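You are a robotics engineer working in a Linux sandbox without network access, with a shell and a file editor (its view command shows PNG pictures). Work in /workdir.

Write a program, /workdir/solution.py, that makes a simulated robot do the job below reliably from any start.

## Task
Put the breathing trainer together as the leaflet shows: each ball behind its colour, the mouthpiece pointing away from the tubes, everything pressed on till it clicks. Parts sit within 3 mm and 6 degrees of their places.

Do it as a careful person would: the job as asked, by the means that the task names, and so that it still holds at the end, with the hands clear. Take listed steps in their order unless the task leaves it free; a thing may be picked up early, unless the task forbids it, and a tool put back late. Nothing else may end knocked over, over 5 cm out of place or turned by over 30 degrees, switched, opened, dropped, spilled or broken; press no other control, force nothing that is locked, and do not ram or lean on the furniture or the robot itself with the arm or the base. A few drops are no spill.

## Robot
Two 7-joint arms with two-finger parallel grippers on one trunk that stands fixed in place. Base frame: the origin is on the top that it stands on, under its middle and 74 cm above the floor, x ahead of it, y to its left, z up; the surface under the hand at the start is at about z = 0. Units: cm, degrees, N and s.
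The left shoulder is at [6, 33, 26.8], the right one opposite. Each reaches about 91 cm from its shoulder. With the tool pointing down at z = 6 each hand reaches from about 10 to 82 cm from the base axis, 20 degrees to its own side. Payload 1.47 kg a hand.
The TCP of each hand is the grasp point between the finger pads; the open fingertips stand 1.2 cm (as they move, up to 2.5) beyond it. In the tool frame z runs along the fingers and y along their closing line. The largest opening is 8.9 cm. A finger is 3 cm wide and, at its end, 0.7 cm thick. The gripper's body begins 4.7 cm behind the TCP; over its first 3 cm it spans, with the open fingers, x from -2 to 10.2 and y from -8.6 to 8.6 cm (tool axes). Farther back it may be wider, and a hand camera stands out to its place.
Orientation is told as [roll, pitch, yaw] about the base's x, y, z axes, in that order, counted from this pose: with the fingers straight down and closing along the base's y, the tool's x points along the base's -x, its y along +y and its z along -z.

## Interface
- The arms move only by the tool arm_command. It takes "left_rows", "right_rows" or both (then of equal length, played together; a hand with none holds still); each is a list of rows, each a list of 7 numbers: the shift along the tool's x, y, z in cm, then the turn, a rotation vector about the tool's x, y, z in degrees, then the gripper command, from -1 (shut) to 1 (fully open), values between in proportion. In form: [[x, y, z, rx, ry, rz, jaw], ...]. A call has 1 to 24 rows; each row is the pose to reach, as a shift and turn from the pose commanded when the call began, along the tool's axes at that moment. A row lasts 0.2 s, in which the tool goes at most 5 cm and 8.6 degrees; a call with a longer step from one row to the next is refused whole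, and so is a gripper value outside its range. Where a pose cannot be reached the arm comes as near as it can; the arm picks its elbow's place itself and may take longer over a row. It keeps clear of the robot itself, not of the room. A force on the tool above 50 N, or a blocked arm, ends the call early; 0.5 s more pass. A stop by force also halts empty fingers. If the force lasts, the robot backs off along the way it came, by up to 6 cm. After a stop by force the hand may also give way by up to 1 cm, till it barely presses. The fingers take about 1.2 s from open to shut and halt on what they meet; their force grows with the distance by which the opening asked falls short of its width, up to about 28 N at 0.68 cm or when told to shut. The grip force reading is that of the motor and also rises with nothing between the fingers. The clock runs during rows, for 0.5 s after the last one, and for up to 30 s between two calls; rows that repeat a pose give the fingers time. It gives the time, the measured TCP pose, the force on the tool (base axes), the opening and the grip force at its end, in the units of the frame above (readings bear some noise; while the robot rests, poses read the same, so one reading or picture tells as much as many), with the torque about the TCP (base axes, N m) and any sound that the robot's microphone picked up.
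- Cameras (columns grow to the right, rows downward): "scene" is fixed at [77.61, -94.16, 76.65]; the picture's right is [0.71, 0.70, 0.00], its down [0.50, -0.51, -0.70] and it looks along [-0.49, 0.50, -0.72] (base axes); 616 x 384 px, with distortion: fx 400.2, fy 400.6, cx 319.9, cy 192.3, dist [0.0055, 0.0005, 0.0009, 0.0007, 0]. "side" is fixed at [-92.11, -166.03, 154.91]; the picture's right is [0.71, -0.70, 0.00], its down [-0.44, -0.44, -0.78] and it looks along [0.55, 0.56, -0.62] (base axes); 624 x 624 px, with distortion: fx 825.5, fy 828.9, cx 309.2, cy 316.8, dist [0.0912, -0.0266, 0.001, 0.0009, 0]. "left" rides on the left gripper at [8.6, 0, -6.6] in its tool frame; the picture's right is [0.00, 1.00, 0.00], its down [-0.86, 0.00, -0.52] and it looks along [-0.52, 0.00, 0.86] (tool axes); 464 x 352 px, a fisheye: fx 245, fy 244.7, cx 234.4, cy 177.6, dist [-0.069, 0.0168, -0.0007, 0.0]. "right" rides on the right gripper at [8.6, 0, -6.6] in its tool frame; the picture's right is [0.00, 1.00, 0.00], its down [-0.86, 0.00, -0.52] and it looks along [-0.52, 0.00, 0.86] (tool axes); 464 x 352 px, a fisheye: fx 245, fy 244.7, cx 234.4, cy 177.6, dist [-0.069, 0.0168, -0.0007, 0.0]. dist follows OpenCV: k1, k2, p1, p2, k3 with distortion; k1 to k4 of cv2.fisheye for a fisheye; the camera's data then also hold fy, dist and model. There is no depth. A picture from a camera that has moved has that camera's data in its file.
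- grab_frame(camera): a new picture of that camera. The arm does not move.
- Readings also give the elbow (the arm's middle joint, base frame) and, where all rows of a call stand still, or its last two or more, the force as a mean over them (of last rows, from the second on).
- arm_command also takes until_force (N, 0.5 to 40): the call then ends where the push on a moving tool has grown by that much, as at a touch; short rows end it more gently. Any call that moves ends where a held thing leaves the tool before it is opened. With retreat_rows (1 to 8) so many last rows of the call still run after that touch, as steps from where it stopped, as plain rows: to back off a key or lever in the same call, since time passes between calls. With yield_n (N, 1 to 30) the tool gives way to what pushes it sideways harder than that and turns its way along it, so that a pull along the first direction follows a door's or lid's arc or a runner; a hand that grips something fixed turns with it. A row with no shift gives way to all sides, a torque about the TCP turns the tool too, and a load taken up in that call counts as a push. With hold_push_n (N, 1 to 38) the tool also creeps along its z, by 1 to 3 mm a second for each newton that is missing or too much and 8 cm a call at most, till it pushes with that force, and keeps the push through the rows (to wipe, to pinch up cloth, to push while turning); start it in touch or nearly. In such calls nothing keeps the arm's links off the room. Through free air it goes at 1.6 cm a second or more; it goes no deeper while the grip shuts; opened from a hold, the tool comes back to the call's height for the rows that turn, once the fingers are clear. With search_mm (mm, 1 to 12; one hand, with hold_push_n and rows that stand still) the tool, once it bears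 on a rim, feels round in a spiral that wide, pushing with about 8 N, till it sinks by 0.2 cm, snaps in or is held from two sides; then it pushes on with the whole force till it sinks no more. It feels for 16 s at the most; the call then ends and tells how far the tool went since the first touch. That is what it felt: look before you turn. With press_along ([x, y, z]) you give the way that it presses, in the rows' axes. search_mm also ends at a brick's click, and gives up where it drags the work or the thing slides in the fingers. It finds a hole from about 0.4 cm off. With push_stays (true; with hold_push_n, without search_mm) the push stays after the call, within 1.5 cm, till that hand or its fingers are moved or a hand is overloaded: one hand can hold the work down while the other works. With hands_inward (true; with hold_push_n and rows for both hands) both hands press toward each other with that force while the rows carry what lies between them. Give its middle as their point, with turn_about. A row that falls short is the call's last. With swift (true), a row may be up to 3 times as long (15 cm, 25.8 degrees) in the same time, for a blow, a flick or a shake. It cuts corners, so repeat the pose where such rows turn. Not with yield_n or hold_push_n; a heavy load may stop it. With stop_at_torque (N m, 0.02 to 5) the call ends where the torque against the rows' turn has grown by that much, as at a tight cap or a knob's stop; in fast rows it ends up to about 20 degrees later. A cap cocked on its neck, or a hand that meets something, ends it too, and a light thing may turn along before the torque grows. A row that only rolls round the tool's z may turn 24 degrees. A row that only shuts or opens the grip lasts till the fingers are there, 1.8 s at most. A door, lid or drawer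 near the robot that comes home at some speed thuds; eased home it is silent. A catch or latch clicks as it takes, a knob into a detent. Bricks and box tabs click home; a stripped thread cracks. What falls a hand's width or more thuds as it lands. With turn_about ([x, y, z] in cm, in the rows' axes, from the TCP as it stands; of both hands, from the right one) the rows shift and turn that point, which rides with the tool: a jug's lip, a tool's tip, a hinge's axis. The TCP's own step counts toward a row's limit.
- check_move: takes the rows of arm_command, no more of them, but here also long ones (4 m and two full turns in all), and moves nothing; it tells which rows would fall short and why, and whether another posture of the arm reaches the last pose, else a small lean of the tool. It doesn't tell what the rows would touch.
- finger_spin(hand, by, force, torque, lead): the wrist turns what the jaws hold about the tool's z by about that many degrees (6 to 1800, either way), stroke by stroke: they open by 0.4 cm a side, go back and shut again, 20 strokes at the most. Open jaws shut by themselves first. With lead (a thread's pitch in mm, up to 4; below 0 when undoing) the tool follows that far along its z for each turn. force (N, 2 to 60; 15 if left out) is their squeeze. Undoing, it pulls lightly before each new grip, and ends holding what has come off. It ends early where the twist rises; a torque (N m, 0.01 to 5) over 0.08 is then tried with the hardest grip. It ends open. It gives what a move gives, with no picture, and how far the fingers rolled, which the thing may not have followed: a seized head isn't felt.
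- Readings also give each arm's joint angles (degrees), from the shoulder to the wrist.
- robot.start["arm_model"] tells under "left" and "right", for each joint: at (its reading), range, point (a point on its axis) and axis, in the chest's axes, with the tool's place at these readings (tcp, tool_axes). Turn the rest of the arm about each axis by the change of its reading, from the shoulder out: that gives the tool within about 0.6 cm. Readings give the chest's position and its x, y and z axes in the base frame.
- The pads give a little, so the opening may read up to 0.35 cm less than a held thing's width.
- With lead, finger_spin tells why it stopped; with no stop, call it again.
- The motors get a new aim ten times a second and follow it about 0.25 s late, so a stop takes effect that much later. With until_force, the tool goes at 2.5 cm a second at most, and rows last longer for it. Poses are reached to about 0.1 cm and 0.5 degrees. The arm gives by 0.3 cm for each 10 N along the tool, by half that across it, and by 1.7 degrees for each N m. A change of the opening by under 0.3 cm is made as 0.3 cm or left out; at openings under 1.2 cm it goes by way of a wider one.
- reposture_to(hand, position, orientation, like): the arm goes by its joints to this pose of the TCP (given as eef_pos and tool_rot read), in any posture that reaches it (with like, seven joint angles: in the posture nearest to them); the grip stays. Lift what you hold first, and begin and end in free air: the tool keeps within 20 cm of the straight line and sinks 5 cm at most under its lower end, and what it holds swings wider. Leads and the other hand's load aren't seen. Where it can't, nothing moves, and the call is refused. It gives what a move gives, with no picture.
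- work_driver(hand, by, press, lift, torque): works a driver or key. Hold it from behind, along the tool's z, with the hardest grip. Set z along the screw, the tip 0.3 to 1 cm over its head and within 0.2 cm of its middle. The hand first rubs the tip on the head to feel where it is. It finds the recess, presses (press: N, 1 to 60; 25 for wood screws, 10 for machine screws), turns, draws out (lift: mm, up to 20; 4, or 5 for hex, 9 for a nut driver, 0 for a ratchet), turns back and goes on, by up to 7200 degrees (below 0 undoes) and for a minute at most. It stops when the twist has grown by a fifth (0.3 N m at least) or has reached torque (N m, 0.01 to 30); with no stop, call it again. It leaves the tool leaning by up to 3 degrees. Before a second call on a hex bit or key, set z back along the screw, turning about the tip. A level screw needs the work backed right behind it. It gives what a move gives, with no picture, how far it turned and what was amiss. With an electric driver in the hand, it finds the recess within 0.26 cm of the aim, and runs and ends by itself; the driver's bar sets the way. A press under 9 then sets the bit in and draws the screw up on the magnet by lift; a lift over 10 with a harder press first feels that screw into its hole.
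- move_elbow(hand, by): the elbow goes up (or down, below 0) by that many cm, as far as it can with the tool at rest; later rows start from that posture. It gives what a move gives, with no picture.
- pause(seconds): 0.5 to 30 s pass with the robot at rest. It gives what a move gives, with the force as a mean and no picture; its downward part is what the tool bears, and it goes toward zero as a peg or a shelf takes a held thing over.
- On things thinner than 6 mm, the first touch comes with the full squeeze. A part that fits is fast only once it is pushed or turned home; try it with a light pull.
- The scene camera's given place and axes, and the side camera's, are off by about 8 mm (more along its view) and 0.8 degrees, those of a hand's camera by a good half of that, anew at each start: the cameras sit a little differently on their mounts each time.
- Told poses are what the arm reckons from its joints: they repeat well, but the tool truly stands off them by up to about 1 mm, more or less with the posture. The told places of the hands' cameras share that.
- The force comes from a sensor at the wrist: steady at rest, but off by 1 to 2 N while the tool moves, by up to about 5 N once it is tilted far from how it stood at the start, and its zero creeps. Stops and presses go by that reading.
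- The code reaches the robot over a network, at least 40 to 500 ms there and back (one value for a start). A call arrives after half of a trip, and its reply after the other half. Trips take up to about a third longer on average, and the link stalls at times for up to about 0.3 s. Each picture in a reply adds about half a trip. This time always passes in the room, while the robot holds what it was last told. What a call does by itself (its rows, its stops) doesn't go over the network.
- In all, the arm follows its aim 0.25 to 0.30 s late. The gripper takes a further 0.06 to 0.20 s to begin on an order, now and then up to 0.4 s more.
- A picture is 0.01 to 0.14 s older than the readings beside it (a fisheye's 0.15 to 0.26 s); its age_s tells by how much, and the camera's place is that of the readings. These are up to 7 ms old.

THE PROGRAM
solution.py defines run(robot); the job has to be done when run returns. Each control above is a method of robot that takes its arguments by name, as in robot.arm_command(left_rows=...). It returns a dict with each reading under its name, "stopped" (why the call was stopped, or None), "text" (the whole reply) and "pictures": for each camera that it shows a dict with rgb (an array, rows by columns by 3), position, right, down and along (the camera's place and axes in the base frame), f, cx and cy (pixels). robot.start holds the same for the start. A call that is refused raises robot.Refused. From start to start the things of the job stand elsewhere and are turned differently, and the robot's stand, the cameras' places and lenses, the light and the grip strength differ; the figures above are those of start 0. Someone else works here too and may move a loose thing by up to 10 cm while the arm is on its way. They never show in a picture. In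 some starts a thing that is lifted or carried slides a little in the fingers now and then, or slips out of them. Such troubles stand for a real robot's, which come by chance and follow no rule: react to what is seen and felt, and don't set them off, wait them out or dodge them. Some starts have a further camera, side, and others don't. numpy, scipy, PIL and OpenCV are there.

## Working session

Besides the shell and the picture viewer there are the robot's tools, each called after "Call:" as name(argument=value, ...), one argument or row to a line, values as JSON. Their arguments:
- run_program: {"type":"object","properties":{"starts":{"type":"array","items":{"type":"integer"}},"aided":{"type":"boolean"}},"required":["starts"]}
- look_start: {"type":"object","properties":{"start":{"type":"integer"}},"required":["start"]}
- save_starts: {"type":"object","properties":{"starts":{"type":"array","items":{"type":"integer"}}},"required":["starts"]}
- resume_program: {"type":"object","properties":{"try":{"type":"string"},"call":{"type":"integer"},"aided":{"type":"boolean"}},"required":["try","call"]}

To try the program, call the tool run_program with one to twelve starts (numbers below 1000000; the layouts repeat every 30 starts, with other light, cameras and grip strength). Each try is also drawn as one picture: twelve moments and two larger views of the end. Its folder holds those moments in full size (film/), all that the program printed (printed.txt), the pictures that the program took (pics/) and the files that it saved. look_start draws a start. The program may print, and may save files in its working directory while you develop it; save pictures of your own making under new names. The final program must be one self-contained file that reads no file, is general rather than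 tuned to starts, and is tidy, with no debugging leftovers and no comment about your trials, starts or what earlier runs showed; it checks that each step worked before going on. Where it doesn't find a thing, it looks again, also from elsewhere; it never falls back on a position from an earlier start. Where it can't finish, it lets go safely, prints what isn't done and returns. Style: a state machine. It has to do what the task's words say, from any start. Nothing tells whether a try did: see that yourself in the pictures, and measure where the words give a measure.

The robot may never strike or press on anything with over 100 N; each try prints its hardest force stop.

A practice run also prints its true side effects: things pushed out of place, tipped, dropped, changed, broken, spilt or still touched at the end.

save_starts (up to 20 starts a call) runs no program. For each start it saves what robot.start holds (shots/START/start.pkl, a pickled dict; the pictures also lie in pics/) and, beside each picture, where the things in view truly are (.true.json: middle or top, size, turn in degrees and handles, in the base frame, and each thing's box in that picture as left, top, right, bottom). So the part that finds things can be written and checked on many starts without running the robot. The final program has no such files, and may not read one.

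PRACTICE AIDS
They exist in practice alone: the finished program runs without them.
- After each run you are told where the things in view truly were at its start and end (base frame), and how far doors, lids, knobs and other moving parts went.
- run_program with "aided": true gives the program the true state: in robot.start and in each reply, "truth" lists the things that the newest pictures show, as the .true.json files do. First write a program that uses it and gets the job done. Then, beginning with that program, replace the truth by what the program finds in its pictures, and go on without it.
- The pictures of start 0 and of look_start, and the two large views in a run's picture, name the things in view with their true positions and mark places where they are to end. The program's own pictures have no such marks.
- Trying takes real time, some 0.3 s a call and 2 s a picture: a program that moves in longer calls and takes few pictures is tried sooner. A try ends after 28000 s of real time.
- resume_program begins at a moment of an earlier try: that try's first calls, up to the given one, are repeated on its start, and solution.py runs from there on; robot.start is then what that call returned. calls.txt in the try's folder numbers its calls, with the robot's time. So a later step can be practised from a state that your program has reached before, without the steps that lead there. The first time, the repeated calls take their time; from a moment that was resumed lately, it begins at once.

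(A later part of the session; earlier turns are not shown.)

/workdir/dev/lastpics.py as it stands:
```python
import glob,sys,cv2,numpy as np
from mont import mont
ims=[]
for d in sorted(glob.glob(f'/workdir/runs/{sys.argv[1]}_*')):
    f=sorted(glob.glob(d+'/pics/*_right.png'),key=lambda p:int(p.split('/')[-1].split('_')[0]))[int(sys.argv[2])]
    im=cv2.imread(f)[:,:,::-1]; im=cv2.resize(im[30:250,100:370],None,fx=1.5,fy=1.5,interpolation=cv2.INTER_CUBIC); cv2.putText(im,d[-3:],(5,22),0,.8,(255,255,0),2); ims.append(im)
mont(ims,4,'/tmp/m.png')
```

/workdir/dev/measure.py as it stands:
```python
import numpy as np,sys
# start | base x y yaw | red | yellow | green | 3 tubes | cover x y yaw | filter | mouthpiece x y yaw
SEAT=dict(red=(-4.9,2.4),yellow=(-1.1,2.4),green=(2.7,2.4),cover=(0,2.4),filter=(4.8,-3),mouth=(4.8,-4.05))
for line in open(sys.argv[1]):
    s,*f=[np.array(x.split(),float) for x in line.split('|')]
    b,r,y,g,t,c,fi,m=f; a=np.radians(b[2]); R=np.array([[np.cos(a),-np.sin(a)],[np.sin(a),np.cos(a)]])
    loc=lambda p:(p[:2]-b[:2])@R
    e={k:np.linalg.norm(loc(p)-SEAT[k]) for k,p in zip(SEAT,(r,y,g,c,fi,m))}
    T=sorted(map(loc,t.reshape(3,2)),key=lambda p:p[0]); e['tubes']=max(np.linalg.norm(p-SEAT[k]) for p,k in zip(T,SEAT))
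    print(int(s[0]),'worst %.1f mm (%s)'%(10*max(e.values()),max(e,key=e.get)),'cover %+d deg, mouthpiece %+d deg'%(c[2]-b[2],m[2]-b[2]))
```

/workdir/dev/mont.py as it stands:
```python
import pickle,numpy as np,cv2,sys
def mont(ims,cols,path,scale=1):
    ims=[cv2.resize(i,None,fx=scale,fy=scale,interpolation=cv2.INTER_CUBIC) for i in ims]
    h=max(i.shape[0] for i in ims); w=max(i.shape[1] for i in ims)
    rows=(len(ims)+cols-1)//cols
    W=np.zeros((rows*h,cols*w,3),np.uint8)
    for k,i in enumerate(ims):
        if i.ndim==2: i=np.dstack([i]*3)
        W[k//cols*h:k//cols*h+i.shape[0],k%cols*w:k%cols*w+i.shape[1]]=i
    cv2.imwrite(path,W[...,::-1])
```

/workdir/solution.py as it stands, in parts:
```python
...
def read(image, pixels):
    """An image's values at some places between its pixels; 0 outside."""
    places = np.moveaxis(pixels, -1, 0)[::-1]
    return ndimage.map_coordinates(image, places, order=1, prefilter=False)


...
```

```bash
cd /workdir/dev; cat > /tmp/e064.txt <<'E'
354|23.5 -27.1 3|18.5 -25.0|22.3 -24.7|26.0 -24.6|26.1 -24.6 22.3 -24.8 18.5 -25.0|23.4 -24.8 4|28.5 -29.9|28.5 -30.9 3
355|25.5 -48.2 60|21.0 -51.2|22.9 -47.9|24.8 -44.7|24.8 -44.7 22.9 -47.9 21.0 -51.2|23.5 -47.0 60|30.5 -45.5|31.5 -46.1 60
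356|29.5 -47.9 60|25.0 -50.9|26.8 -47.6|28.7 -44.3|26.8 -47.6 28.7 -44.3 25.0 -50.9|27.4 -46.7 60|34.5 -45.2|35.4 -45.7 61
357|23.4 -53.6 62|19.1 -56.8|20.9 -53.5|22.7 -50.1|22.6 -50.1 20.8 -53.4 19.0 -56.8|21.3 -52.5 62|28.4 -50.8|29.3 -51.3 61
358|35.2 -37.5 114|35.0 -42.9|33.4 -39.4|31.9 -36.0|31.9 -36.0 33.4 -39.4 35.0 -42.9|33.0 -38.4 114|36.0 -31.9|37.0 -31.5 114
359|22.2 -46.2 86|19.4 -50.9|19.7 -47.1|20.0 -43.3|20.0 -43.3 19.7 -47.1 19.4 -50.9|19.8 -46.0 86|25.5 -41.6|26.6 -41.7 85
360|25.8 -48.7 -42|23.7 -43.6|26.6 -46.2|29.4 -48.7|29.4 -48.7 26.5 -46.2 23.7 -43.6|27.4 -46.9 -41|27.3 -54.1|26.6 -54.9 -42
361|15.3 -50.1 -56|14.7 -44.7|16.7 -47.9|18.8 -51.0|18.8 -51.0 16.7 -47.8 14.6 -44.7|17.3 -48.7 -56|15.5 -55.7|14.6 -56.3 -55
362|17.1 -8.3 12|11.7 -6.9|15.5 -6.3|19.1 -5.5|19.2 -5.4 15.5 -6.2 11.8 -7.0|16.6 -6.0 12|22.4 -10.3|22.6 -11.3 11
363|22.8 -49.8 -38|20.5 -44.9|23.4 -47.2|26.4 -49.4|26.5 -49.5 23.4 -47.2 20.4 -44.9|24.3 -47.9 -37|24.8 -55.1|24.2 -55.9 -39
364|22.6 -51.3 17|17.2 -50.6|20.8 -49.3|24.4 -48.3|24.4 -48.2 20.8 -49.4 17.2 -50.5|21.9 -49.1 18|28.1 -52.8|28.4 -53.8 18
365|17.0 -15.6 76|13.4 -19.8|14.3 -16.1|15.3 -12.4|15.3 -12.4 14.4 -16.0 13.4 -19.7|14.6 -15.0 76|21.0 -11.6|22.1 -11.9 76
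366|30.1 -48.0 120|30.6 -53.5|28.5 -50.2|26.6 -46.9|26.7 -46.9 28.6 -50.2 30.6 -53.5|28.1 -49.3 120|30.3 -42.4|31.2 -41.9 120
368|23.1 -46.2 -64|23.2 -40.7|24.8 -44.1|26.4 -47.6|26.4 -47.6 24.8 -44.2 23.1 -40.7|25.2 -45.1 -64|22.5 -51.8|21.5 -52.3 -64
369|22.8 -32.2 86|20.1 -36.9|20.4 -33.2|20.6 -29.3|20.6 -29.3 20.3 -33.1 20.0 -36.9|20.4 -32.0 86|26.1 -27.6|27.2 -27.8 84
370|36.7 -42.7 14|31.4 -41.5|35.1 -40.6|38.7 -39.7|38.7 -39.7 35.0 -40.6 31.3 -41.5|36.1 -40.3 15|42.0 -44.4|42.3 -45.4 14
371|26.8 -46.1 -7|22.3 -43.2|26.0 -43.5|29.8 -44.0|29.7 -44.0 25.9 -43.6 22.2 -43.2|27.0 -43.7 -6|31.2 -49.6|31.1 -50.7 -7
E
python3 measure.py /tmp/e064.txt; sed -i "s/mont(ims,4,/mont(ims,6,/; s/fx=1.5,fy=1.5/fx=1.05,fy=1.05/" lastpics.py; python3 lastpics.py '06[45]' -2; cd ..; md5sum solution.py runs/06[345]*/solution.py | cut -c1-32 | sort | uniq -c; grep -c slipped runs/06[345]*/printed.txt | grep -v ":0"; grep -l "met something" runs/06[345]*/printed.txt
```

```text
354 worst 1.0 mm (cover) cover +1 deg, mouthpiece +0 deg
355 worst 1.0 mm (mouth) cover +0 deg, mouthpiece +0 deg
356 worst 0.9 mm (green) cover +0 deg, mouthpiece +1 deg
357 worst 1.5 mm (green) cover +0 deg, mouthpiece -1 deg
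358 worst 1.0 mm (yellow) cover +0 deg, mouthpiece +0 deg
359 worst 0.7 mm (red) cover +0 deg, mouthpiece -1 deg
360 worst 0.9 mm (tubes) cover +1 deg, mouthpiece +0 deg
361 worst 1.5 mm (red) cover +0 deg, mouthpiece +1 deg
362 worst 1.8 mm (green) cover +0 deg, mouthpiece -1 deg
363 worst 1.7 mm (green) cover +1 deg, mouthpiece -1 deg
364 worst 1.6 mm (red) cover +1 deg, mouthpiece +1 deg
365 worst 1.1 mm (tubes) cover +0 deg, mouthpiece +0 deg
366 worst 1.4 mm (red) cover +0 deg, mouthpiece +0 deg
368 worst 1.0 mm (red) cover +0 deg, mouthpiece +0 deg
369 worst 1.1 mm (mouth) cover +0 deg, mouthpiece -2 deg
370 worst 1.0 mm (filter) cover +1 deg, mouthpiece +0 deg
371 worst 1.1 mm (red) cover +1 deg, mouthpiece +0 deg
     31 6560f2bffe37da977e9ccacdc012b171
runs/063_start342/printed.txt:1
runs/063_start348/printed.txt:1
runs/063_start351/printed.txt:1
runs/063_start353/printed.txt:1
runs/064_start356/printed.txt:1
runs/064_start359/printed.txt:1
runs/065_start364/printed.txt:2
runs/065_start366/printed.txt:2
runs/065_start367/printed.txt:1
runs/065_start364/printed.txt
```

View /tmp/m.png

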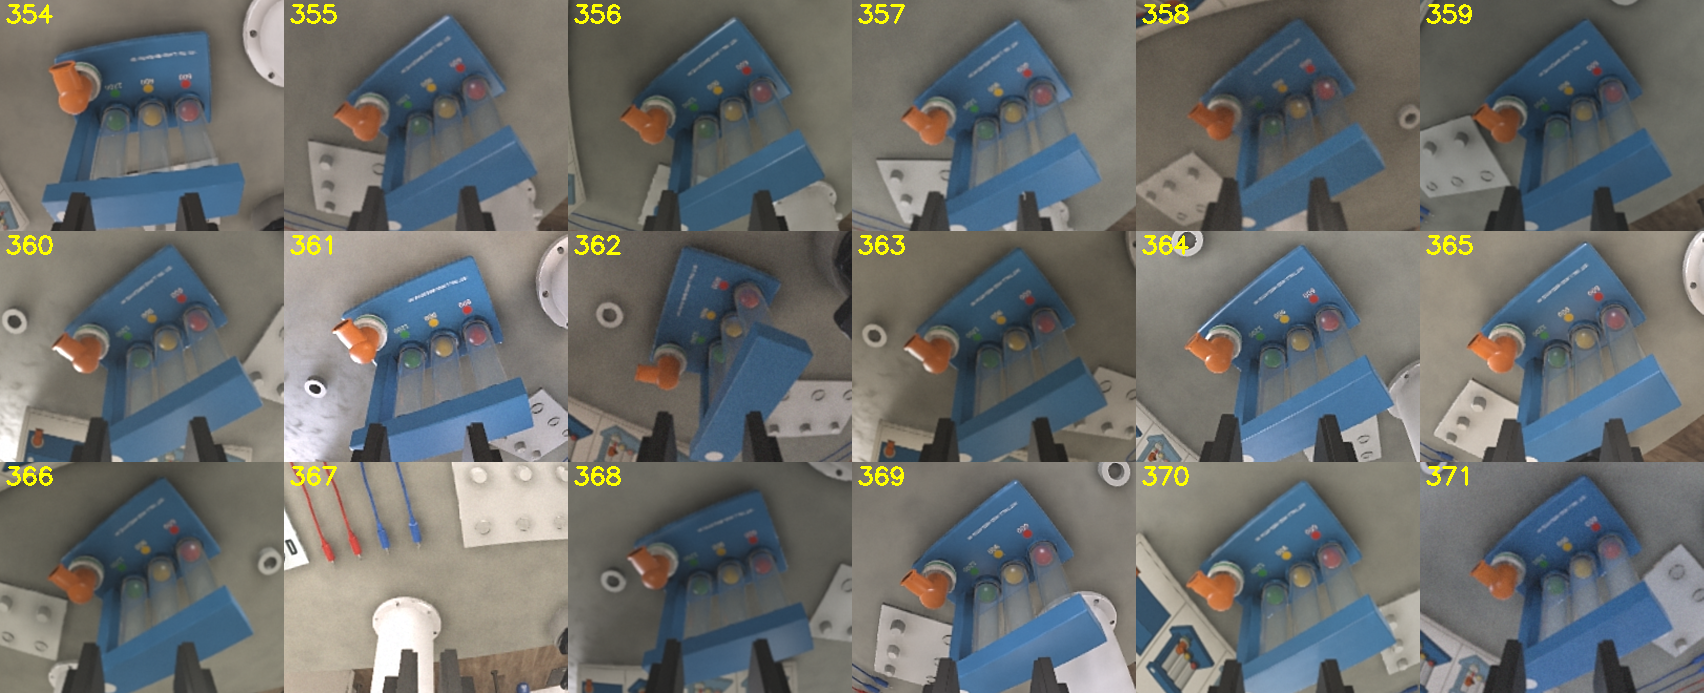

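View /workdir/runs/065_start367/film.png

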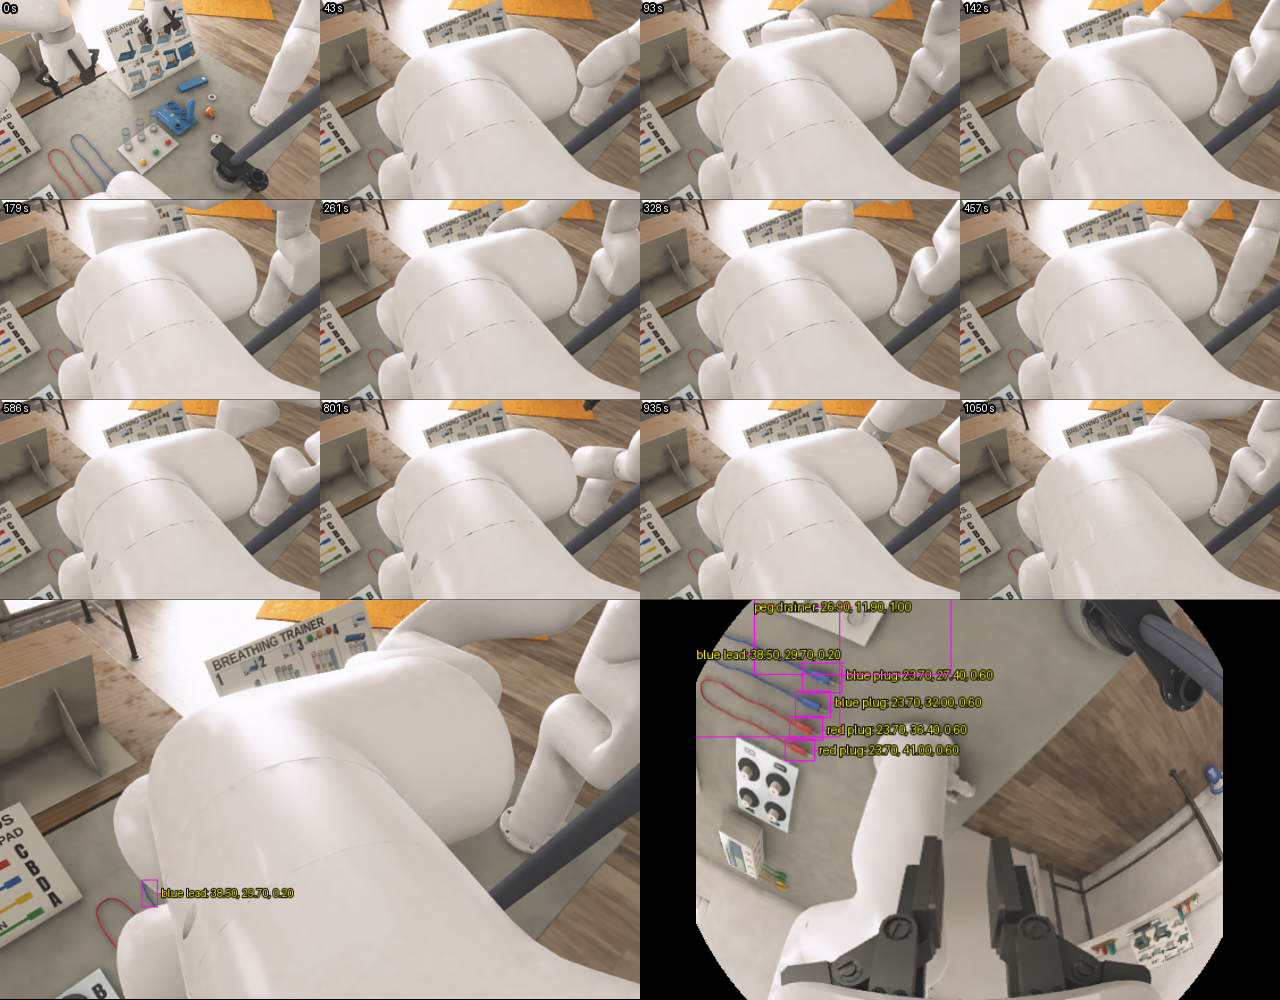

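```bash
cd /workdir && md5sum solution.py dev/final_063.py && python3 -c "import ast;ast.parse(open('solution.py').read());print('parses')" && grep -nE "open\(|pickle|np\.load|imread|imwrite|truth" solution.py | head
```

```text
6560f2bffe37da977e9ccacdc012b171  solution.py
6560f2bffe37da977e9ccacdc012b171  dev/final_063.py
parses
```

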